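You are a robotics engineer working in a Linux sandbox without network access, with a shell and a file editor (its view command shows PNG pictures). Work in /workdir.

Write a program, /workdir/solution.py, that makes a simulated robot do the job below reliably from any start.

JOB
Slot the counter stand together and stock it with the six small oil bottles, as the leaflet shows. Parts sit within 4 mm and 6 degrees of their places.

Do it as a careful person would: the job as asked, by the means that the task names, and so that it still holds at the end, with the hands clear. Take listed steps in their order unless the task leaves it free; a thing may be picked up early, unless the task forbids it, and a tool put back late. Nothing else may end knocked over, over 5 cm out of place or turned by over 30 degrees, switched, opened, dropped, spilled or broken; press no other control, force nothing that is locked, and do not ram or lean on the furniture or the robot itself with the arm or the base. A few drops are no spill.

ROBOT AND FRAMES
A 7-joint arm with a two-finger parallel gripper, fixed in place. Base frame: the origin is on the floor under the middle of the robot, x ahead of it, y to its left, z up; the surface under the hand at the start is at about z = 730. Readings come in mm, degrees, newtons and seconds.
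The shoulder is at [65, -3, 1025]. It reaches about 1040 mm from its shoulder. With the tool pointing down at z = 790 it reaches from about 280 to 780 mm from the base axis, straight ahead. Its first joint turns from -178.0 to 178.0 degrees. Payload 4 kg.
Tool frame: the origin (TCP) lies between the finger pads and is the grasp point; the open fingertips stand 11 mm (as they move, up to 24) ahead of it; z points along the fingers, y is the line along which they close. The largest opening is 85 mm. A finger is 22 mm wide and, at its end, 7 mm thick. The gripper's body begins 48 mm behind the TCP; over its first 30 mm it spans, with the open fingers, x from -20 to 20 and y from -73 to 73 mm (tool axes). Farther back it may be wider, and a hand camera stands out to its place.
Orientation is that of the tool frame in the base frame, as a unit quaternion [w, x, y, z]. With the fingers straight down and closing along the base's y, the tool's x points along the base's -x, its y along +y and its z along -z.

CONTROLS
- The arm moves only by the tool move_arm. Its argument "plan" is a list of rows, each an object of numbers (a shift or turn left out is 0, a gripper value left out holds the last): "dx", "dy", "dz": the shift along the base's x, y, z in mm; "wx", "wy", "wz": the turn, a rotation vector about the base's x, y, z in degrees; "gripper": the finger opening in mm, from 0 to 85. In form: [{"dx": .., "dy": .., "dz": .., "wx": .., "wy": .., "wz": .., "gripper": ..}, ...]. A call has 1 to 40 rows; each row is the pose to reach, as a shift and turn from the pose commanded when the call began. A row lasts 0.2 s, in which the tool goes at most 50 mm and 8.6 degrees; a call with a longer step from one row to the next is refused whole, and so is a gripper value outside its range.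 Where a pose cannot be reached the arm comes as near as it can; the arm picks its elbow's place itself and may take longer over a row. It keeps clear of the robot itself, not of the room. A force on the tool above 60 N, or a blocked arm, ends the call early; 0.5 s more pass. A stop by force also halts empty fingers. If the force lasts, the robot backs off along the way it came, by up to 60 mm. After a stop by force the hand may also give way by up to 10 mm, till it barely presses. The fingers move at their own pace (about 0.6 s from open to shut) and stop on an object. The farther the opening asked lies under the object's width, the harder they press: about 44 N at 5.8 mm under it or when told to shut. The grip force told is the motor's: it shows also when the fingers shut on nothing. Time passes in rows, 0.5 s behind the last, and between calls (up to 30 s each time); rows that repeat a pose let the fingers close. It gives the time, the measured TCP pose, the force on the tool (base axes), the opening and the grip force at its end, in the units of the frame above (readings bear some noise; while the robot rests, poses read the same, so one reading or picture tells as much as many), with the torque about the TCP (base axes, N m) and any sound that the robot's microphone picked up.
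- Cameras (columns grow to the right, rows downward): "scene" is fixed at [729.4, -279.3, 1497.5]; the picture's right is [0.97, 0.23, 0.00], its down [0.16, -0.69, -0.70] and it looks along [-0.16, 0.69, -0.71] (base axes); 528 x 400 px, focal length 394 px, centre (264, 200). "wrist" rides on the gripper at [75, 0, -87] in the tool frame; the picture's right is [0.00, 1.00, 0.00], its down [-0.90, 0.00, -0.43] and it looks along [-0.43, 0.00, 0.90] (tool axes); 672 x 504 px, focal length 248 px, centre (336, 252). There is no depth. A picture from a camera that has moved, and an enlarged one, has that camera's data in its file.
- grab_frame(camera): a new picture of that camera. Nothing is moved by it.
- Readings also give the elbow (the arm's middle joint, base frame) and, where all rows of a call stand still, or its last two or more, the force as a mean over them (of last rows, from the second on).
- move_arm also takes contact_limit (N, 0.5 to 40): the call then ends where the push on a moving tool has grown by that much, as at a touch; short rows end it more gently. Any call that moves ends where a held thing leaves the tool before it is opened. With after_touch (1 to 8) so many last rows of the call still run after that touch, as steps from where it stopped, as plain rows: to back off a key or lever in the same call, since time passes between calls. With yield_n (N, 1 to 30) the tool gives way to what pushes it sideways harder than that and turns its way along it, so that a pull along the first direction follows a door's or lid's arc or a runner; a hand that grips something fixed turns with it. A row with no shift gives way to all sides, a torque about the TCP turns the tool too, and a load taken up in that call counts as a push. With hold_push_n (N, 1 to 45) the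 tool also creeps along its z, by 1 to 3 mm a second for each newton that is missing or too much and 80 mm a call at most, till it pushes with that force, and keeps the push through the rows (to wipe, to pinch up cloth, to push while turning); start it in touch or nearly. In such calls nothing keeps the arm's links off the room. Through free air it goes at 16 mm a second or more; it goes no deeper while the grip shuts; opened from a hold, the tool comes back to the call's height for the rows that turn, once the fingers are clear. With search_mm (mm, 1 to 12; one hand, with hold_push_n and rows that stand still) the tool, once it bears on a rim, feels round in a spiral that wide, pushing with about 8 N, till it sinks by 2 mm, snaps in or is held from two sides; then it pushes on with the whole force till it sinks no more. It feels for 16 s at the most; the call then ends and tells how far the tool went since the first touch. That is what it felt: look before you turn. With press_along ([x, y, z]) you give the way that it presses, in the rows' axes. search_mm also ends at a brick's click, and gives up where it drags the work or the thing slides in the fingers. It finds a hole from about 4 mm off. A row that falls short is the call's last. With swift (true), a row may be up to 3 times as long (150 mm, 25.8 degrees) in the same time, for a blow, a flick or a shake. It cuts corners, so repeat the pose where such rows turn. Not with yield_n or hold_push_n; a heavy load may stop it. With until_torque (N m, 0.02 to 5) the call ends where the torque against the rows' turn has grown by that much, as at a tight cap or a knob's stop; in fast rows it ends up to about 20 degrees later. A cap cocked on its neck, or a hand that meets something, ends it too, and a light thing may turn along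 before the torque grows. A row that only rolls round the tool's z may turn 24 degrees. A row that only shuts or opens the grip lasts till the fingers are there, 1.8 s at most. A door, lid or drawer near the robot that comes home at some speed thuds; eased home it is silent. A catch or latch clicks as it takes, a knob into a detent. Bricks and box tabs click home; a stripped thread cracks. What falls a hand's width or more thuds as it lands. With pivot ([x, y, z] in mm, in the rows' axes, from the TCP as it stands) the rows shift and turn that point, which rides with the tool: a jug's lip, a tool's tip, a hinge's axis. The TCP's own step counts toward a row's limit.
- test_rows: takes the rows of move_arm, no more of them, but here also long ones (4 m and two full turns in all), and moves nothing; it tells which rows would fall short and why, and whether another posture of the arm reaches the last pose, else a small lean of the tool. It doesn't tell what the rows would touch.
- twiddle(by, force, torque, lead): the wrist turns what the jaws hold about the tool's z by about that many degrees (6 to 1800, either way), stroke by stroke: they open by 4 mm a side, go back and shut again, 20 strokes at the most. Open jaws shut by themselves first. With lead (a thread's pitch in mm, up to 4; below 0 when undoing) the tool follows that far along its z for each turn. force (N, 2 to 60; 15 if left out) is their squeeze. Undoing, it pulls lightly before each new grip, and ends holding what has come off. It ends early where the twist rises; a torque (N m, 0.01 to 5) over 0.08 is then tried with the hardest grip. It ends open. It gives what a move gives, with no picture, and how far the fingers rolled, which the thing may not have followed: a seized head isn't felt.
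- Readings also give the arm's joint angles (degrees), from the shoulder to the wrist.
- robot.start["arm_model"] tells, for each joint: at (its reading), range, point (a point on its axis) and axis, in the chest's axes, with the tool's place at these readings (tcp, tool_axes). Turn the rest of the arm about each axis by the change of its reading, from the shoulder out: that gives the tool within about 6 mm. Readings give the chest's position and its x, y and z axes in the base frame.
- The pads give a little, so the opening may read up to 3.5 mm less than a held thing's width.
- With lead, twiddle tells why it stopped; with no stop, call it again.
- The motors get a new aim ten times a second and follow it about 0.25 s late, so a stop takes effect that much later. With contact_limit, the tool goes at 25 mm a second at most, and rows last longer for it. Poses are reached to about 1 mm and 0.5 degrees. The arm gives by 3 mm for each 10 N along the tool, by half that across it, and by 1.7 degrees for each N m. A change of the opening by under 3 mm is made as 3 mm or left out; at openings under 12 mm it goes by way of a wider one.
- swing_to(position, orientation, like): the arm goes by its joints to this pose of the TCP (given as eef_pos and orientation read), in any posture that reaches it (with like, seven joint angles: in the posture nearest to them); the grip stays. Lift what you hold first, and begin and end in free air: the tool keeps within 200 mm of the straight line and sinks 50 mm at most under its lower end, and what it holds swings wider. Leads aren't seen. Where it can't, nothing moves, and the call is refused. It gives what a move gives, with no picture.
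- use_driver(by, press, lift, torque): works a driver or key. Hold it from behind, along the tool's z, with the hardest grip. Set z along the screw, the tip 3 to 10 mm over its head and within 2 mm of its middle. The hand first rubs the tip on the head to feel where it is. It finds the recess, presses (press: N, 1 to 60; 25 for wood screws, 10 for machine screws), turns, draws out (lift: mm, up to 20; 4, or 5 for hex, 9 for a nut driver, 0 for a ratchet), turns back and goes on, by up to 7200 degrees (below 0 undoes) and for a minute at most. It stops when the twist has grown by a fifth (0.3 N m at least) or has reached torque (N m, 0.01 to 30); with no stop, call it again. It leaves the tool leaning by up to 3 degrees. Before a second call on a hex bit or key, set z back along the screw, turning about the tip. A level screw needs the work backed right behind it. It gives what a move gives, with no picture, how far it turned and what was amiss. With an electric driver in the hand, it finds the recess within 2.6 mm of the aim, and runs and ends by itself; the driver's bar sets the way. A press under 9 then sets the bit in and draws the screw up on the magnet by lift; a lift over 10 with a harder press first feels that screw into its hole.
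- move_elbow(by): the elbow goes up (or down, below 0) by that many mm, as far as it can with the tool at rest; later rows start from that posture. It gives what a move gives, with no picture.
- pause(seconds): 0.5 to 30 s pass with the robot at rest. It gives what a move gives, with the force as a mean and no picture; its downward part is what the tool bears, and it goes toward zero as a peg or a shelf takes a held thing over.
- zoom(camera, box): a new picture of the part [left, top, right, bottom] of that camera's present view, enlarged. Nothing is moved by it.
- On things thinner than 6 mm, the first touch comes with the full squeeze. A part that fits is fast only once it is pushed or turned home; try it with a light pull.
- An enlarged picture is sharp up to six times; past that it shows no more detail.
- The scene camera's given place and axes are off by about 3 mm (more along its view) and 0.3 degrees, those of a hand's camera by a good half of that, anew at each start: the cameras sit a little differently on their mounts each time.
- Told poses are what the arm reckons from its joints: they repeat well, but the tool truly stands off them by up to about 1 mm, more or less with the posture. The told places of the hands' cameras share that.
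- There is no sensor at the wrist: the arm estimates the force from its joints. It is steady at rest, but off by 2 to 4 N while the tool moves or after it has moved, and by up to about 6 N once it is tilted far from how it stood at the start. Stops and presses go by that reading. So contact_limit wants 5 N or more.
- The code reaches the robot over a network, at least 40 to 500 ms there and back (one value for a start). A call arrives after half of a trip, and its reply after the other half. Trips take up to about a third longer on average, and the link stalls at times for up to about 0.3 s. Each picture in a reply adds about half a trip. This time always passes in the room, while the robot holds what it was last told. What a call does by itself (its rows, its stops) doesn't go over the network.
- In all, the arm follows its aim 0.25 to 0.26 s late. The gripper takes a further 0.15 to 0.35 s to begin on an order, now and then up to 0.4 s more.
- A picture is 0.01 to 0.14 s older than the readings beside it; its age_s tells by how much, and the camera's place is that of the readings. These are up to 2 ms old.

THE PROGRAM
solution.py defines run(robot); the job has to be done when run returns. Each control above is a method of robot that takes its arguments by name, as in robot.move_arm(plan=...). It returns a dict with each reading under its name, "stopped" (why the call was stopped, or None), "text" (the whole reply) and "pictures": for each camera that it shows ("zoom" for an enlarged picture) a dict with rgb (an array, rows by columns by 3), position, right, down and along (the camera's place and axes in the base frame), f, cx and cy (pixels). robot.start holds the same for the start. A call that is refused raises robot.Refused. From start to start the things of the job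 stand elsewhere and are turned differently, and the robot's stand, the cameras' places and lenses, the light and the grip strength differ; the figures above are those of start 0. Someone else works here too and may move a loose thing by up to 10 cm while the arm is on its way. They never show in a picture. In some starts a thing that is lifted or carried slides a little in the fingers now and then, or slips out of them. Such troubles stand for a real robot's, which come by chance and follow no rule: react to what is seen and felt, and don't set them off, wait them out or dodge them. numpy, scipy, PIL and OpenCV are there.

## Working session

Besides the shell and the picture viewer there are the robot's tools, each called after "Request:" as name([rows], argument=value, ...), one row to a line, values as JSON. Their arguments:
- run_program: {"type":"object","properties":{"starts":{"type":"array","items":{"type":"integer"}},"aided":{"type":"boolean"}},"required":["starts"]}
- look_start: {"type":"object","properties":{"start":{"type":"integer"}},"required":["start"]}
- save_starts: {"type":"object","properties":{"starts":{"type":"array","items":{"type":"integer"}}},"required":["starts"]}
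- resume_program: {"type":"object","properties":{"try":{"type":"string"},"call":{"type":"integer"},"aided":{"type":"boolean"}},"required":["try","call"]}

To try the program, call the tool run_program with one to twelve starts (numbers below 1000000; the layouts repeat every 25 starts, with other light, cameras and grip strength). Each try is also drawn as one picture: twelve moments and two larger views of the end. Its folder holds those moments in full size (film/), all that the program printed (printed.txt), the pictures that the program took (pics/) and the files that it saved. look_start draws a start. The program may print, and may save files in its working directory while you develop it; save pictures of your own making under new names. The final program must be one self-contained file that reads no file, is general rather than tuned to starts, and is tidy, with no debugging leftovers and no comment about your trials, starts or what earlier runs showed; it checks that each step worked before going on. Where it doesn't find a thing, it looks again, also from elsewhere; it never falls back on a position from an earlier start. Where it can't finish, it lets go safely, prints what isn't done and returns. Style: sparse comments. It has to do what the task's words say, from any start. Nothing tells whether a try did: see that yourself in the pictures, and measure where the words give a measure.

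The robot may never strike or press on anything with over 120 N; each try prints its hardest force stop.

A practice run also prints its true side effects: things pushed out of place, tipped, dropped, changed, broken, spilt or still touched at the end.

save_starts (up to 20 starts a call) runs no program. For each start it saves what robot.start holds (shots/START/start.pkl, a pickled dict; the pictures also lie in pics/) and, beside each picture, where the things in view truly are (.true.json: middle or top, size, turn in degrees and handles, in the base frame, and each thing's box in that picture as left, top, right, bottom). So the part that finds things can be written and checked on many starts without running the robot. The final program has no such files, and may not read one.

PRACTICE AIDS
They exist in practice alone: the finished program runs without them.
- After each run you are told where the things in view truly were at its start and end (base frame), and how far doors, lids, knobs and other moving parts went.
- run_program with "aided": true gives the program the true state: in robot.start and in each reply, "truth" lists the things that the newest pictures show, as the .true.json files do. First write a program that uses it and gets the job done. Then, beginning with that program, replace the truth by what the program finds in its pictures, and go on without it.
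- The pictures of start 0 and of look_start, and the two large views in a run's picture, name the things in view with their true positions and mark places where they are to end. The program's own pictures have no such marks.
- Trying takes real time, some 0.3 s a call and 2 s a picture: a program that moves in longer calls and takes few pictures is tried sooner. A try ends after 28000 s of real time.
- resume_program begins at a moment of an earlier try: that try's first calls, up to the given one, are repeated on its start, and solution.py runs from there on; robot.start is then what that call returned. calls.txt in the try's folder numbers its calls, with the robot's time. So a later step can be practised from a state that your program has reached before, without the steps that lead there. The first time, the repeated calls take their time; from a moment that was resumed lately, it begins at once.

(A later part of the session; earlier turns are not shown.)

```bash
cd /workdir && ls -la dev && wc -l dev/*.py && cat dev/a_geom.py dev/b_shapes.py
```

```text
total 148
drwxr-xr-x 2 agent agent  4096 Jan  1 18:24 .
drwxr-xr-x 7 agent agent  4096 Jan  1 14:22 ..
-rw-r--r-- 1 agent agent  1629 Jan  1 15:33 a_geom.py
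-rw-r--r-- 1 agent agent 10508 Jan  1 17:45 b_shapes.py
-rw-r--r-- 1 agent agent  2213 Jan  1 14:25 base.py
-rw-r--r-- 1 agent agent   438 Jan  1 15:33 build.py
-rw-r--r-- 1 agent agent 14497 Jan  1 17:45 c_vision.py
-rw-r--r-- 1 agent agent  5788 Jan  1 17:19 d_arm.py
-rw-r--r-- 1 agent agent 30434 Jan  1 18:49 e_job.py
-rw-r--r-- 1 agent agent   980 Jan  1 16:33 exp.py
-rw-r--r-- 1 agent agent   595 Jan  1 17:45 hd.py
-rwxr-xr-x 1 agent agent   201 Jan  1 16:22 lg.sh
-rw-r--r-- 1 agent agent  1385 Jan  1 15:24 lib.py
-rw-r--r-- 1 agent agent   509 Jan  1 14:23 mont.py
-rw-r--r-- 1 agent agent  1468 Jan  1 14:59 t_cal.py
-rw-r--r-- 1 agent agent  1088 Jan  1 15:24 t_cal2.py
-rw-r--r-- 1 agent agent  2083 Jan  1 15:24 t_col.py
-rw-r--r-- 1 agent agent   871 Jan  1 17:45 t_det.py
-rw-r--r-- 1 agent agent  1304 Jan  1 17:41 t_fit.py
-rw-r--r-- 1 agent agent  1009 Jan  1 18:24 tr.py
-rw-r--r-- 1 agent agent  1083 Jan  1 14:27 util.py
-rw-r--r-- 1 agent agent   683 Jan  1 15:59 vw.py
-rw-r--r-- 1 agent agent  1680 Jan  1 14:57 x_motion0.py
-rw-r--r-- 1 agent agent  3072 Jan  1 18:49 z_dbg.py
   64 dev/a_geom.py
  238 dev/b_shapes.py
   60 dev/base.py
   10 dev/build.py
  280 dev/c_vision.py
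  139 dev/d_arm.py
  610 dev/e_job.py
   16 dev/exp.py
    9 dev/hd.py
   26 dev/lib.py
   11 dev/mont.py
   26 dev/t_cal.py
   20 dev/t_cal2.py
   42 dev/t_col.py
   10 dev/t_det.py
   23 dev/t_fit.py
   20 dev/tr.py
   21 dev/util.py
   12 dev/vw.py
   38 dev/x_motion0.py
   78 dev/z_dbg.py
 1753 total
"""Slot the counter stand together and stock it, as its leaflet shows.

Parts are found by colour, placed by fitting their outlines to wrist pictures,
measured again in the fingers, and set in with a guarded descent.
Poses are 4x4 matrices in mm. A part's frame has its origin at the middle of
its underside, x along its length and y across the faces that are gripped.
"""
import functools
import itertools

import cv2
import numpy as np
from scipy import ndimage
from scipy.optimize import least_squares
from scipy.spatial.transform import Rotation

inv = np.linalg.inv
norm = np.linalg.norm


def frame(x=0., y=0., z=0., yaw=0., pitch=0.):
    T = np.eye(4)
    T[:3, :3] = Rotation.from_euler('ZY', [yaw, pitch], degrees=True).as_matrix()
    T[:3, 3] = x, y, z
    return T


def twist(v):
    """Pose from a shift in mm and a rotation vector in degrees."""
    T = np.eye(4)
    T[:3, :3] = cv2.Rodrigues(np.radians(np.array(v[3:], float)))[0]
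    T[:3, 3] = v[:3]
    return T


def untwist(T):
    return np.r_[T[:3, 3], Rotation.from_matrix(T[:3, :3]).as_rotvec(degrees=True)]


def apply(T, points):
    return np.asarray(points, float) @ T[:3, :3].T + T[:3, 3]


def shifted(T, x=0., y=0., z=0.):
    T = T.copy()
    T[:3, 3] += x, y, z
    return T


def yaw_of(T):
    return np.degrees(np.arctan2(T[1, 0], T[0, 0]))


def wrap(angle):
    return (angle + 180.) % 360. - 180.


FINGERS_DOWN = np.diag([1., -1., -1., 1.])


def tool_at(x, y, z, side, lean=0.):
    """Fingers down with the camera toward the bearing `side`; with lean they point that way too."""
    return frame(x, y, z, side, -lean) @ FINGERS_DOWN


# ---------------------------------------------------------------- shapes

def edge(a, b, n1, n2, step=3.):
    """Samples along an edge: point, direction and the normals of the two faces."""
    a, b = np.array(a, float), np.array(b, float)
    length = norm(b - a)
    if length < 3.5:
        return []
    n = max(1, int((length - 2) / step))
    return [(a + (b - a) * (1 + (length - 2) * (i + .5) / n) / length, (b - a) / length, n1, n2)
            for i in range(n)]


def prism(profile, axis, low, high):
    """Edges of a counter-clockwise outline drawn out along the axis (1: y, 2: z)."""
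    def lift(p, c):
        return np.insert(np.array(p, float), axis, c)
    pts = np.array(profile, float)
    runs = np.roll(pts, -1, 0) - pts
    normals = runs[:, ::-1] * (1, -1) / norm(runs, axis=1)[:, None]
    out = []
    for i, p in enumerate(pts):
        side = lift(normals[i], 0)
        for c, way in ((low, -1), (high, 1)):
            out += edge(lift(p, c), lift(p + runs[i], c), side, lift((0, 0), way))
        out += edge(lift(p, low), lift(p, high), lift(normals[i - 1], 0), side, (high - low) / 7)
    return out


def circle(x, radius, z, n, outward=1, up=1):
    out = []
    for a in np.arange(n) * 2 * np.pi / n:
        r = np.array([np.cos(a), np.sin(a), 0.])
        out.append((r * radius + (x, 0, z), np.array([-r[1], r[0], 0.]), r * outward, np.array([0., 0., up])))
    return out


def rectangle(x0, x1, y0, y1):
    return [(x0, y0), (x1, y0), (x1, y1), (x0, y1)]


def corners(box):
    return np.array(list(itertools.product(*np.reshape(box, (3, 2)))), float)


def grid(xs, ys, zs):
    return list(itertools.product(xs, ys, zs))


def ring(radius, z, n):
    return [sample[0] for sample in circle(0, radius, z, n)]


def wire(boxes, step=9.):
    """Points along the edges of boxes."""
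    out = []
    for box in boxes:
        for a, b in itertools.combinations(corners(box), 2):
            if np.count_nonzero(a != b) == 1:
                out.append(np.linspace(a, b, int(norm(b - a) / step) + 2))
    return np.vstack(out)


COLOURS = ('brown', 'red', 'blue', 'green', 'yellow', 'black', 'white')


class Shape:
    """Edges to fit, boxes (x0, x1, y0, y1, z0, z1) that fill the body, and points on and off its colour."""

    def __init__(self, name, colour, edges, boxes, inside=(), outside=()):
        self.name, self.colour = name, COLOURS.index(colour)
        self.points, self.tangents, self.n1, self.n2 = (np.array(c, float) for c in zip(*edges))
        self.colours = np.full(len(self.points), self.colour)
        self.boxes = np.array(boxes, float)
        self.wire, self.core = wire(self.boxes), wire(self.boxes + (1.5, -1.5) * 3)
        self.inside, self.outside = np.array(inside, float), np.array(outside, float)
        self.low, self.high = self.boxes[:, 0::2].min(0), self.boxes[:, 1::2].max(0)
        self.middle = (self.low + self.high) / 2
        self.rounds = []

    def held(self, thickness, opening, approach):
        """Note the width in the fingers, the opening to come with, and the height to look from."""
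        self.thickness, self.opening, self.approach = thickness, opening, approach
        return self

    @staticmethod
    def joined(members):
        """One shape from (shape, pose) pairs that lie square to each other."""
        edges, boxes = [], []
        for shape, T in members:
            edges += zip(apply(T, shape.points), *(v @ T[:3, :3].T for v in (shape.tangents, shape.n1, shape.n2)))
            for box in shape.boxes:
                c = apply(T, corners(box))
                boxes.append(np.c_[c.min(0), c.max(0)].ravel())
        whole = Shape('stand', 'brown', edges, boxes)
        whole.colours = np.concatenate([shape.colours for shape, _ in members])
        return whole


SPAN, BOARD_END = 95., 113.
FOOT_HEIGHT, TAB, CAP = 20., 12., 11.8
POCKETS = (-57., 0., 57.)


def make_foot():
    edges = prism(rectangle(-125, 125, -95, 95), 2, 0, FOOT_HEIGHT)
    edges = [e for e in edges if e[0][2] > 1]
    for x in (-SPAN, SPAN):
        slot = rectangle(x - 5.1, x + 5.1, -45.6, 45.6)[::-1]
        edges += [e for e in prism(slot, 2, 0, FOOT_HEIGHT) if e[0][2] > FOOT_HEIGHT - 1]
    return Shape('foot', 'brown', edges, [(-125, 125, -95, 95, 0, FOOT_HEIGHT)],
                 grid((0, -60, 60, -118, 118), (0, -88, 88), (20,)),
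                 grid((-135, 135), (-80, 0, 80), (20,)) + grid((-110, -40, 40, 110), (-105, 105), (20,)))


def make_panel():
    def fork(x, top):
        return [(x + 11, top - 1.5), (x + 9.5, top), (x + 5.1, top), (x + 3.6, top - 1.5), (x + 3.6, top - 14),
                (x - 3.6, top - 14), (x - 3.6, top - 1.5), (x - 5.1, top), (x - 9.5, top), (x - 11, top - 1.5)]
    outline = ([(-89, TAB), (-45, TAB), (-45, 1.5), (-43.5, 0), (43.5, 0), (45, 1.5), (45, TAB), (89, TAB)]
               + fork(78, 207) + [(67, 74), (44.1, 74), (42.6, 72.5), (42.6, 47), (35.4, 47), (35.4, 72.5),
                                  (33.9, 74), (11, 74)] + fork(0, 112) + [(-11, 32), (-67, 32)] + fork(-78, 70))
    blocks = [(-45, 45, 0, TAB), (-89, 89, TAB, 32), (-89, -67, 32, 70), (-11, 11, 32, 112),
              (11, 67, 32, 74), (67, 89, 32, 207)]
    return Shape('side panel', 'red', prism(outline, 1, -4.5, 4.5),
                 [(x0, x1, -4.5, 4.5, z0, z1) for x0, x1, z0, z1 in blocks],
                 grid((25,), (0,), (65,)) + grid((-82, -40, 0, 40, 82), (0,), (22,)) + grid((-78,), (0,), (52,))
                 + grid((0,), (0,), (60, 92)) + grid((55,), (0,), (65,)) + grid((78,), (0,), (70, 110, 150, 188)),
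                 grid((-100,), (0,), (20, 65)) + grid((102,), (0,), (150, 205)) + grid((-78,), (-14, 14), (72,))
                 + grid((0,), (-14, 14), (114,)) + grid((78,), (-16, 16), (209,)))


def make_board(name, colour, height, notch):
    outline = [(-BOARD_END, 0)]
    for x in (-SPAN, SPAN):
        outline += [(x - 6.6, 0), (x - 5.1, 1.5), (x - 5.1, notch), (x + 5.1, notch), (x + 5.1, 1.5), (x + 6.6, 0)]
    outline += [(BOARD_END, 0), (BOARD_END, height - 3), (BOARD_END - 3, height),
                (3 - BOARD_END, height), (-BOARD_END, height - 3)]
    shape = Shape(name, colour, prism(outline, 1, -3, 3), [(-BOARD_END, BOARD_END, -3, 3, 0, height)],
                  grid((0, -36, 36, -72, 72, -108, 108), (0,), (height - 3, height - 12)),
                  grid((-122, 122), (0,), (height, height - 10)) + grid((-90, 0, 90), (-14, 14), (height + 4,)))
    return shape.held(6, 22, height + 10)


def make_shelf():
    edges = prism(rectangle(-105, 105, -27, 27), 2, 6, 12)
    for x in POCKETS:
        edges += circle(x, 20.5, 12, 36, outward=-1)
    return Shape('shelf', 'white', edges, [(-105, 105, -27, 27, 6, 12), (-90, 90, -27, 27, 0, 6)],
                 grid((28, -28, -99, 99), (0, -21, 21), (12,)),
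                 grid((-113, 113), (-15, 15), (12,)) + grid((-90, -30, 30, 90), (-35, 35), (12,)))


def make_bottle(name, colour):
    edges = circle(0, CAP, 115.7, 48) + circle(0, 19.2, 38, 48, up=0) + circle(0, 19.2, 74, 48, up=0)
    boxes = [(-a, a, -b, b, 0, 90) for a, b in ((18, 6), (13.4, 13.4), (6, 18))]
    boxes += [(-a, a, -b, b, 90, 115.5) for a, b in ((11, 4), (8.2, 8.2), (4, 11))]
    shape = Shape(name, colour, edges, boxes, [(0, 0, 114), (0, 0, 106), (0, 0, 56)] + ring(8, 116, 6),
                  ring(27, 116, 10))
    shape.rounds = [(CAP, 102, 115), (19.2, 39, 73)]
    return shape.held(2 * CAP, 42, 35)


FOOT, PANEL, SHELF = make_foot(), make_panel().held(9, 30, 70), make_shelf().held(54, 70, 50)
BRACE = make_board('cross brace', 'blue', 36, 18)
GREEN_RAIL = make_board('green rail', 'green', 28, 12)
YELLOW_RAIL = make_board('yellow rail', 'yellow', 28, 12)
SIGN = make_board('sign board', 'black', 55, 12)
BOARDS = (BRACE, SIGN, GREEN_RAIL, YELLOW_RAIL)
GREEN_BOTTLE = make_bottle('green bottle', 'green')
YELLOW_BOTTLE = make_bottle('yellow bottle', 'yellow')
RACK = Shape('rack', 'white', prism(rectangle(-50, 50, -60, 60), 2, 0, 12),
             [(-50, 50, -60, 60, 0, 12), (-41, -29, -60, 60, 12, 24), (29, 41, -60, 60, 12, 24)])



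def fingertip(width):
    """How far the fingertips stand ahead of the TCP."""
    return np.sqrt(57. ** 2 - (width / 2 - 6) ** 2) - 32.8


class Body:
    """The hand at one opening, as boxes in the tool frame: all of it, or what its camera can see."""
    colour = None

    def __init__(self, width, whole):
        tip, h = fingertip(width), width / 2
        finger = [(11, h, h + 7.5, tip - 38, tip), (11, h + 7, h + 14, tip - 40, tip - 6),
                  (20, max(h - 16, min(h, 6)), h + 15, -70, tip - 37), (14, h + 14, h + 24, tip - 58, tip - 39),
                  (14, h + 20, h + 32, tip - 62, tip - 45), (12, 20, h / 2 + 48, -70, tip - 55),
                  (12, 20, max(64, h + 31), -95, tip - 68)]
        boxes = [(-x, x, *sorted((side * y0, side * y1)), z0, z1) for x, y0, y1, z0, z1 in finger for side in (1, -1)]
        boxes.append((-20, 20, -20, 20, -78, -48))
        if whole:
            boxes += [(-a, a, -b, b, -300, -78) for a, b in ((45, 20), (35, 35), (20, 45))]
            boxes += [(-68, -38, -19, 19, -112, -72), (56, 97, -19, 19, -122, -76), (40, 86, -47, 47, -205, -138)]
        else:
            boxes.append((-68, 38, -38, 38, -112, -74))
        self.boxes = np.array(boxes, float)
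        self.wire = wire(self.boxes)


@functools.lru_cache(None)
def body(width, whole=True):
    return Body(width, whole)


class Thing:
    def __init__(self, shape, pose):
        self.shape, self.pose = shape, pose

    def points(self):
        return apply(self.pose, self.shape.wire)

    def middle(self):
        return apply(self.pose, self.shape.middle)

    def overlaps(self, other):
        return box_distance(apply(inv(other.pose) @ self.pose, self.shape.core), other.shape.boxes) < -.5


def box_distance(points, boxes):
    beyond = np.maximum(boxes[:, 0::2] - points[:, None], points[:, None] - boxes[:, 1::2])
    return (norm(np.maximum(beyond, 0), axis=2) + np.minimum(beyond.max(2), 0)).min()


def gap(a, a_pose, b, b_pose, enough=30.):
    """The least distance between two bodies, up to `enough`."""
    least, T = enough, inv(b_pose) @ a_pose
    for one, other, pose in ((a, b, T), (b, a, inv(T))):
        p = apply(pose, one.wire)
        low, high = other.boxes[:, 0::2].min(0), other.boxes[:, 1::2].max(0)
        p = p[np.all((p > low - least) & (p < high + least), axis=1)]
        if len(p):
            least = min(least, box_distance(p, other.boxes))
    return least
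```

```bash
cd /workdir && cat dev/c_vision.py
```

```text
# ---------------------------------------------------------------- pictures

def tints(rgb):
    """Log ratios of red to green and green to blue, and log brightness."""
    v = np.log(rgb + 8.)
    return np.stack([v[..., 0] - v[..., 1], v[..., 1] - v[..., 2], v.mean(-1)], -1)


def table_tint(rgb):
    t = tints(np.asarray(rgb, np.float32)[::4, ::4]).reshape(-1, 3)
    wood = (t[:, 0] > -.05) & (t[:, 0] < .3) & (t[:, 1] > .13) & (t[:, 1] < .6) & (t[:, 2] > 4.3)
    return np.median(t[wood] if wood.sum() > 200 else t, axis=0)


def likeness(rgb, colour, wood):
    """How well pixels match a colour (0 to 1), judged against the table's wood."""
    def ramp(v, zero, one):
        return np.clip((v - zero) / (one - zero), 0, 1)
    rg, gb, light = np.moveaxis(tints(rgb) - wood.astype(np.float32), -1, 0)
    name = COLOURS[colour]
    if name == 'red':
        return ramp(rg, .18, .32) * ramp(gb, .12, .0)
    if name == 'blue':
        return ramp(gb, -.24, -.34) * ramp(rg, -.04, -.12)
    if name == 'green':
        return ramp(rg, -.1, -.2) * ramp(gb, -.2, -.08)
    if name == 'yellow':
        return ramp(gb, .1, .28) * ramp(rg, -.08, 0) * ramp(rg, .35, .25)
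    if name == 'white':
        return ramp(gb, -.08, -.14) * ramp(light, -.6, -.3) * ramp(rg, .03, -.03) * ramp(rg, -.24, -.16)
    if name == 'black':
        return ramp(light, -.35, -.6) * ramp(rg, .05, -.01) * ramp(rg, -.24, -.16) * ramp(gb, .02, -.08)
    return ramp(light, -.1, -.3) * ramp(gb, .06, -.01) * ramp(rg, -.09, -.03) * ramp(rg, .3, .2)


class View:
    """One picture with the pose of its camera (x right, y down, z along)."""

    def __init__(self, picture, wood):
        u, _, vt = np.linalg.svd(np.array([picture[k] for k in ('right', 'down', 'along')], float).T)
        self.told = np.eye(4)
        self.told[:3, :3], self.told[:3, 3] = u @ vt, picture['position']
        self.pose = self.told
        self.f, self.centre = picture['f'], np.array([picture['cx'], picture['cy']]) - .5
        self.rgb = np.asarray(picture['rgb'], np.float32)
        self.wood = wood
        self.hand = []

    def project(self, points, pose=None):
        pose = self.pose if pose is None else pose
        q = (np.asarray(points, float) - pose[:3, 3]) @ pose[:3, :3]
        return q[..., :2] / np.maximum(q[..., 2:], 1.) * self.f + self.centre

    def shows(self, pixels, margin=0):
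        h, w = self.rgb.shape[:2]
        return np.all((pixels >= margin) & (pixels <= (w - 1 - margin, h - 1 - margin)), axis=-1)

    def free_sight(self, things, colour):
        """How far each pixel sees past known things; not at all where one of this colour shows."""
        patches = []
        for thing in things:
            for box in thing.shape.boxes:
                points = apply(thing.pose, corners(box))
                near = norm(points - self.pose[:3, 3], axis=1).min() * (thing.shape.colour != colour)
                patches.append((near, self.project(points).clip(-9999, 9999).round().astype(np.int32)))
        depth = np.full(self.rgb.shape[:2], 9999, np.float32)
        for near, outline in sorted(patches, key=lambda patch: -patch[0]):
            cv2.fillConvexPoly(depth, cv2.convexHull(outline), float(near))
        return cv2.erode(depth, np.ones((3, 3), np.uint8))


def hidden(points, eye, pose, boxes, grow):
    """Which points the boxes of a body at `pose` hide from the eye."""
    T = inv(pose)
    p = apply(T, points)[:, None]
    d = apply(T, eye) - p
    d[np.abs(d) < 1e-9] = 1e-9
    a, b = (boxes[:, 0::2] - grow - p) / d, (boxes[:, 1::2] + grow - p) / d
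    enter, leave = np.minimum(a, b).max(2), np.maximum(a, b).min(2)
    return ((enter < leave) & (leave > 0) & (enter < 1)).any(1)


def limbs(shape, eye):
    """The edges along which the round stretches of a shape meet the eye."""
    out = []
    for radius, low, high in shape.rounds:
        if norm(eye[:2]) > 1.3 * radius:
            for way in (1, -1):
                a = np.arctan2(eye[1], eye[0]) + way * np.arccos(radius / norm(eye[:2]))
                n = np.array([np.cos(a), np.sin(a), 0.])
                ahead = .3 * way * np.array([n[1], -n[0], 0.])
                out += edge(n * radius + (0, 0, low), n * radius + (0, 0, high), n + ahead, n - ahead, 2.)
    return out


class Edges:
    """The edges of a shape that a view should show, with the peaks of contrast found across each."""

    def __init__(self, view, shape, pose, reach, others=()):
        self.view = view
        eye = apply(inv(pose), view.pose[:3, 3])
        points, tangents, n1, n2, colours = shape.points, shape.tangents, shape.n1, shape.n2, shape.colours
        extra = limbs(shape, eye)
        if extra:
            points, tangents, n1, n2 = (np.vstack([a, b]) for a, b in zip((points, tangents, n1, n2), zip(*extra)))
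            colours = np.full(len(points), shape.colour)
        distance = norm(eye - points, axis=1)
        f1, f2 = ((n * (eye - points)).sum(1) / distance for n in (n1, n2))
        world = apply(pose, points)
        pixels = view.project(world)
        keep = (np.maximum(f1, f2) > .03) & view.shows(pixels, 4)
        keep[keep] = ~hidden(points[keep], eye, np.eye(4), shape.boxes, -1.3)
        for thing in [*view.hand, *others]:
            keep[keep] = ~hidden(world[keep], view.pose[:3, 3], thing.pose, thing.shape.boxes, .3)
        self.points, self.pixels, self.scale = points[keep], pixels[keep], view.f / distance[keep]
        self.count = len(self.points)
        if not self.count:
            return
        along = view.project(apply(pose, self.points + tangents[keep] * .1)) - self.pixels
        along /= norm(along, axis=1)[:, None] + 1e-9
        self.normals = along[:, ::-1] * (1, -1)
        front = np.where((f1 > f2)[:, None], n2, n1) + .01 * (n1 + n2)
        outward = view.project(apply(pose, self.points + front[keep] * .1)) - self.pixels
        self.normals *= np.where((outward * self.normals).sum(1) < 0, -1, 1)[:, None]
        self.outline = np.minimum(f1, f2)[keep] < 0
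        half = int(min(200, reach * self.scale.max() + 8))
        lines = self.pixels[:, None] + np.arange(-half, half + 1)[:, None] * self.normals[:, None]
        rgb = 0
        for t in (-2, -1, 0, 1, 2):
            at = (lines + t * along[:, None]).astype(np.float32)
            rgb += cv2.remap(view.rgb, at[..., 0], at[..., 1], cv2.INTER_LINEAR, borderMode=cv2.BORDER_REPLICATE) / 5
        slope = norm(ndimage.gaussian_filter1d(rgb, 1.1, axis=1, order=1), axis=2) * view.shows(lines)
        own = np.zeros_like(slope)
        for colour in np.unique(colours[keep]):
            rows = colours[keep] == colour
            own[rows] = likeness(rgb[rows], colour, view.wood)
        within, beyond = np.maximum(np.roll(own, 2, axis=1), np.roll(own, 4, axis=1)), np.roll(own, -3, axis=1)
        within = np.where(self.outline[:, None], within * (1 - .4 * beyond), np.maximum(within, beyond))
        before, after = np.roll(slope, 1, axis=1), np.roll(slope, -1, axis=1)
        merit = slope ** 2 / (slope ** 2 + (1 + .025 * rgb.mean(2)) ** 2) * (.25 + .75 * within)
        merit *= (slope > before) & (slope >= after)
        merit[:, [0, 1, 2, 3, -3, -2, -1]] = 0
        place = np.arange(-half, half + 1) + .5 * (before - after) / np.minimum(before - 2 * slope + after, -1e-6)
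        best = np.argsort(-merit, axis=1)[:, :8]
        self.peaks, self.merit = (np.take_along_axis(a, best, 1) for a in (place.clip(-half, half), merit))

    def offsets(self, pose, camera=None):
        """How far each sample moves across its edge, in pixels."""
        return ((self.view.project(apply(pose, self.points), camera) - self.pixels) * self.normals).sum(1)

    def match(self, pose, gate):
        """The likeliest contrast peak within `gate` mm of each sample: its offset and merit."""
        away = self.peaks - self.offsets(pose)[:, None]
        fitting = self.merit * np.clip(1 - (away / np.maximum(gate * self.scale, 1.8)[:, None]) ** 2, 0, 1)
        best = np.arange(self.count), fitting.argmax(1)
        return self.peaks[best], self.merit[best] * (fitting[best] > 0)


def settle(J, peaks, merit, widths, x, prior):
    """Draw each row of x toward where samples that move by J @ x lie on contrast peaks; gives them best first."""
    rows = np.arange(len(J))
    for width in widths:
        away = peaks - (x @ J.T)[..., None]
        fitting = merit / (1 + (away / width[:, None]) ** 2) ** 2
        k = fitting.argmax(2)
        weight = np.take_along_axis(fitting, k[..., None], 2)[..., 0]
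        score = weight.mean(1) - .01 * ((x + prior) ** 2).sum(1)
        weight = weight / width ** 2
        normal = np.einsum('mr,ri,rj->mij', weight, J, J, optimize=True) + 3 * np.eye(len(prior))
        x = np.linalg.solve(normal, ((weight * peaks[rows, k]) @ J - 3 * prior)[..., None])[..., 0]
        order = np.argsort(-score)[:max(20, len(x) * 2 // 3)]
        x, score = x[order], score[order]
    return x, score


def fit(views, shape, pose, spread, others=(), pivot=None, rivals=3):
    """Shift and turn a shape, by up to `spread` in its own axes, till its edges lie on those in the views.

    Gives the pose and the share of the outline that the pictures bear out.
    """
    spread = np.array(spread, float)
    free = np.flatnonzero(spread)
    centre = frame(*(shape.middle if pivot is None else pivot))
    travel = spread * np.r_[1, 1, 1, [np.radians(norm(shape.high - shape.low) / 2)] * 3]

    def moved(x):
        v = np.zeros(6)
        v[free] = x * spread[free]
        return pose @ centre @ twist(v) @ inv(centre)

    def measure(x, reach):
        sets = [e for e in (Edges(view, shape, moved(x), reach, others) for view in views) if e.count]
        if sum(e.count for e in sets) < 20:
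            return None
        steps = [moved(x + .01 * d) for d in np.eye(len(free))]
        J = np.vstack([np.stack([e.offsets(T) for T in steps], 1) / .01 for e in sets])
        return J, *(np.concatenate([getattr(e, name) for e in sets]) for name in ('peaks', 'merit', 'scale', 'outline'))

    def refine(x):
        for widths in ((1., .7, .5), (.4, .3, .3, .3)):
            found = measure(x, 2.5)
            if not found:
                return -1., x, 0.
            J, peaks, merit, scale, outline = found
            (step,), (score,) = settle(J, peaks, merit, [np.hypot(.7, w * scale) for w in widths], 0 * x[None], x)
            x = x + step
        close = np.abs(peaks - (J @ step)[:, None]) < np.hypot(.9, .45 * scale)[:, None]
        return score, x, float((close & (merit > .35)).any(1)[outline].sum() / max(outline.sum(), 20))

    zero = np.zeros(len(free))
    found = measure(zero, norm(travel))
    if not found:
        return pose, 0.
    J, peaks, merit, scale, _ = (a[::1 + len(a) // 300] for a in found)
    starts = np.vstack([zero, np.random.default_rng(0).uniform(-1, 1, (80 * rivals, len(free)))])
    widths = [np.hypot(1., w * scale) for w in np.geomspace(max(1., travel.max() / 4), .5, 8)]
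    distinct = []
    for x in settle(J, peaks, merit, widths, starts, zero)[0]:
        if len(distinct) < rivals and all(np.abs((x - other) * travel[free]).max() > 1 for other in distinct):
            distinct.append(x)
    _, x, support = max(map(refine, distinct), key=lambda result: result[0])
    return moved(x), support


class Search:
    """Finds a shape by its colour in a set of views, given the things that are known."""

    def __init__(self, views, shape, others):
        self.views, self.shape, self.others = views, shape, others
        self.like = [np.pad(cv2.GaussianBlur(likeness(v.rgb, shape.colour, v.wood), (0, 0), .8), 1) for v in views]
        self.free = [np.pad(v.free_sight([*v.hand, *others], shape.colour), 1) for v in views]

    def seen(self, points):
        """For each point, the sum of its likeness over the views that show it, and their number."""
        total, looks = np.zeros(points.shape[:-1]), np.zeros(points.shape[:-1])
        for view, like, free in zip(self.views, self.like, self.free):
            k = (view.project(points) + 1.5).astype(int)
            k = k[..., 1].clip(0, like.shape[0] - 1), k[..., 0].clip(0, like.shape[1] - 1)
            shown = norm(points - view.pose[:3, 3], axis=-1) < free[k]
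            total += like[k] * shown
            looks += shown
        return total, looks

    def score(self, inside, outside):
        (on, on_looks), (off, off_looks) = self.seen(inside), self.seen(outside)
        return (on / (on_looks + .15)).mean(-1) - (off.sum(-1) + .3) / (off_looks.sum(-1) + 1)

    def guesses(self, rest, around, radius, count):
        """Poses, best first, at which the colours suit the shape if it lies as `rest` does."""
        shape = self.shape
        inside, outside = apply(rest, shape.inside), apply(rest, shape.outside)
        anchor = inside[0] * (1, 1, 0)
        steps = np.arange(-radius, radius + 1, 6. if shape is FOOT else 3.)
        spots = np.array(np.meshgrid(around[0] + steps, around[1] + steps, [0.])).reshape(3, -1).T
        total, looks = self.seen(spots + (0, 0, inside[0, 2]))
        spots = spots[total > .45 * np.maximum(looks, 1)]
        upright = rest[2, 2] > .9
        turn = 1 if shape.rounds and upright else 180 if upright and shape is not PANEL else 360
        scored = []
        for yaw in np.arange(0, turn, 3.):
            R = frame(yaw=yaw)
            total, looks = self.seen(spots[:, None] + apply(R, inside[[len(inside) // 2, -1]] - anchor))
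            at = spots[total.sum(1) >= .3 * looks.sum(1)]
            score = self.score(*(at[:, None] + apply(R, points - anchor) for points in (inside, outside)))
            scored.append(np.c_[score, at - apply(R, anchor), np.full(len(at), yaw)])
        scored = np.vstack(scored)
        scored = scored[scored[:, 0] > .15]
        out = []
        while len(scored) and len(out) < count:
            _, x, y, _, yaw = scored[scored[:, 0].argmax()]
            out.append(frame(x, y, 0, yaw) @ rest)
            apart = np.abs((scored[:, 4] - yaw + turn / 2) % turn - turn / 2)
            scored = scored[(norm(scored[:, 1:3] - (x, y), axis=1) > 18) | (apart > 12)]
        return out

    def weigh(self, guess, spread):
        """The fitted pose near a guess, with a merit of up to 2 for its colours and edges."""
        pose, support = fit(self.views, self.shape, guess, spread, self.others, rivals=2)
        return support + self.score(apply(pose, self.shape.inside), apply(pose, self.shape.outside)), pose
```

```bash
cd /workdir && cat dev/d_arm.py
```

```text
# ---------------------------------------------------------------- arm

SHOULDER = np.array([60., 0., 1025.])
UPPER_ARM, FOREARM, HAND, STRETCH = 421., 314., 309.5, 724.
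MOUNT = frame(75, 0, -87, pitch=-25.5) @ frame(yaw=90)
TABLE, RACKED, OVERHEAD = 730., 742., 965.
GIVE = .65


class Trouble(Exception):
    pass


class Slipped(Trouble):
    pass


def bearing(T):
    return np.degrees(np.arctan2(T[1, 3] - SHOULDER[1], T[0, 3] - SHOULDER[0]))


def station(radius, angle, z, turn=0., lean=0.):
    """A tool pose by its distance and bearing from the shoulder."""
    x, y, _ = SHOULDER + apply(frame(yaw=angle), (radius, 0, 0))
    return tool_at(x, y, z, angle + turn, lean)


def heading(tool):
    return np.degrees(np.arctan2(tool[0, 1], -tool[1, 1]))


def slack(tool):
    """About how many mm the arm has to spare at a tool pose; below 0 where it cannot take it."""
    wrist = apply(tool, (0, 0, -HAND)) - SHOULDER
    d, out = norm(wrist), wrist[:2] / norm(wrist[:2])
    inner = np.arccos(np.clip((FOREARM ** 2 + d * d - UPPER_ARM ** 2) / (2 * FOREARM * d), -1, 1))
    rise = np.arcsin(wrist[2] / d) - inner
    bend = np.degrees(np.arccos(np.clip(np.r_[out * np.cos(rise), np.sin(rise)] @ tool[:3, 2], -1, 1)))
    turn = wrap(heading(tool) - np.degrees(np.arctan2(out[1], out[0])))
    return min(STRETCH - d, d - 275, 4 * (113 - bend), 4 * (152 - abs(turn)))


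def within_reach(tool):
    """The pose, drawn toward the robot as far as the arm's length asks."""
    wrist = apply(tool, (0, 0, -HAND)) - SHOULDER
    over = 1 - np.sqrt(max((STRETCH + 2) ** 2 - wrist[2] ** 2, 0)) / norm(wrist[:2])
    return shifted(tool, *(-max(over, 0) * wrist[:2]))


def roll(tool):
    return wrap(heading(tool) - bearing(tool))


def path(start, goal, step, turn=7.):
    """Poses from one tool pose to another, turning the way that the last joint has room for."""
    swing = roll(goal) - roll(start) + wrap(bearing(goal) - bearing(start))
    tilt = untwist(inv(start) @ frame(yaw=-swing) @ goal)[3:]
    shift = goal[:3, 3] - start[:3, 3]
    n = int(max(norm(shift) / step, (abs(swing) + norm(tilt)) / turn)) + 1
    poses = []
    for t in np.linspace(0, 1, n + 1)[1:]:
        T = frame(yaw=t * swing) @ start @ twist(np.r_[0, 0, 0, t * tilt])
        T[:3, 3] = start[:3, 3] + t * shift
        poses.append(T)
    return poses


class Arm:
    """Moves the tool. Its pose is kept in step with the told pose of the wrist camera."""

    def __init__(self, robot):
        self.robot, self.offset = robot, np.zeros(3)
        self.note(robot.start)
        self.aim = self.pose

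    def note(self, reply):
        w, x, y, z = reply['orientation']
        self.pose = frame(*(reply['eef_pos'] + self.offset))
        self.pose[:3, :3] = Rotation.from_quat([x, y, z, w]).as_matrix()
        self.width, self.joints = reply['gripper_width'], reply['joint angles']
        self.force, self.resting = np.array(reply['force']), False
        self.reply = reply  #dbg
        return reply.get('stopped')

    def rest(self):
        if not self.resting:
            self.note(self.robot.pause(seconds=.5))
            self.resting = True

    def adopt(self, pose):
        change = pose[:3, 3] - self.pose[:3, 3]
        self.offset, self.aim, self.pose = self.offset + change, shifted(self.aim, *change), pose

    def follow(self, poses, **options):
        """Run through the poses; tells why the arm stopped early, if it did."""
        while poses:
            rows = [np.r_[T[:3, 3] - self.aim[:3, 3], untwist(T @ inv(self.aim))[3:]] for T in poses[:40]]
            rows = list(itertools.takewhile(lambda row: norm(row[3:]) < 150, rows))
            plan = [dict(zip(('dx', 'dy', 'dz', 'wx', 'wy', 'wz'), map(float, row))) for row in rows]
            stopped = self.note(self.robot.move_arm(plan=plan, **options))
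            self.aim, poses = poses[len(rows) - 1], poses[len(rows):]
            miss = untwist(inv(self.aim) @ self.pose)
            log('      miss', self.pose[:3, 3] - self.aim[:3, 3], untwist(self.pose @ inv(self.aim))[3:], 'F', self.force, self.reply['torque'], 'j', self.joints, stopped or '')  #dbg
            if not stopped and not options and (norm(miss[:3]) > 5 or norm(miss[3:]) > 2.5):
                stopped = 'it fell short'
            if stopped:
                self.aim = self.pose
                if 'left the tool' in stopped:
                    raise Slipped('a part slipped out of the fingers')
                return stopped
            if not options:
                self.aim = self.aim @ twist(.15 * miss)

    def run(self, poses):
        stopped = self.follow([within_reach(T) for T in poses])
        if stopped:
            raise Trouble(f'the arm was stopped: {stopped}')

    def go(self, goal, step=30.):
        self.run(path(self.aim, goal, step))

    def feel(self, goal, step, limit=8.):
        """Move till the goal or a touch; tells whether there was a touch."""
        return bool(self.follow(path(self.aim, goal, step, step), contact_limit=limit))

    def swing(self, goal, like=None):
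        """Go by the joints, into the posture with the elbow up unless another is given."""
        x, y, z, w = Rotation.from_matrix(goal[:3, :3]).as_quat()
        like = like or [bearing(goal), 20, 0, 80, 0, 70, roll(goal)]
        self.note(self.robot.swing_to(position=(goal[:3, 3] - self.offset).tolist(),
                                      orientation=[float(v) for v in (w, x, y, z)], like=[float(v) for v in like]))
        self.aim = self.pose
        log('swing', self.joints, untwist(inv(goal) @ self.pose))  #dbg

    def fingers(self, opening):
        stopped = self.note(self.robot.move_arm(plan=[{'gripper': float(opening)}]))
        log('      fingers', opening, self.width, stopped or '')  #dbg
```

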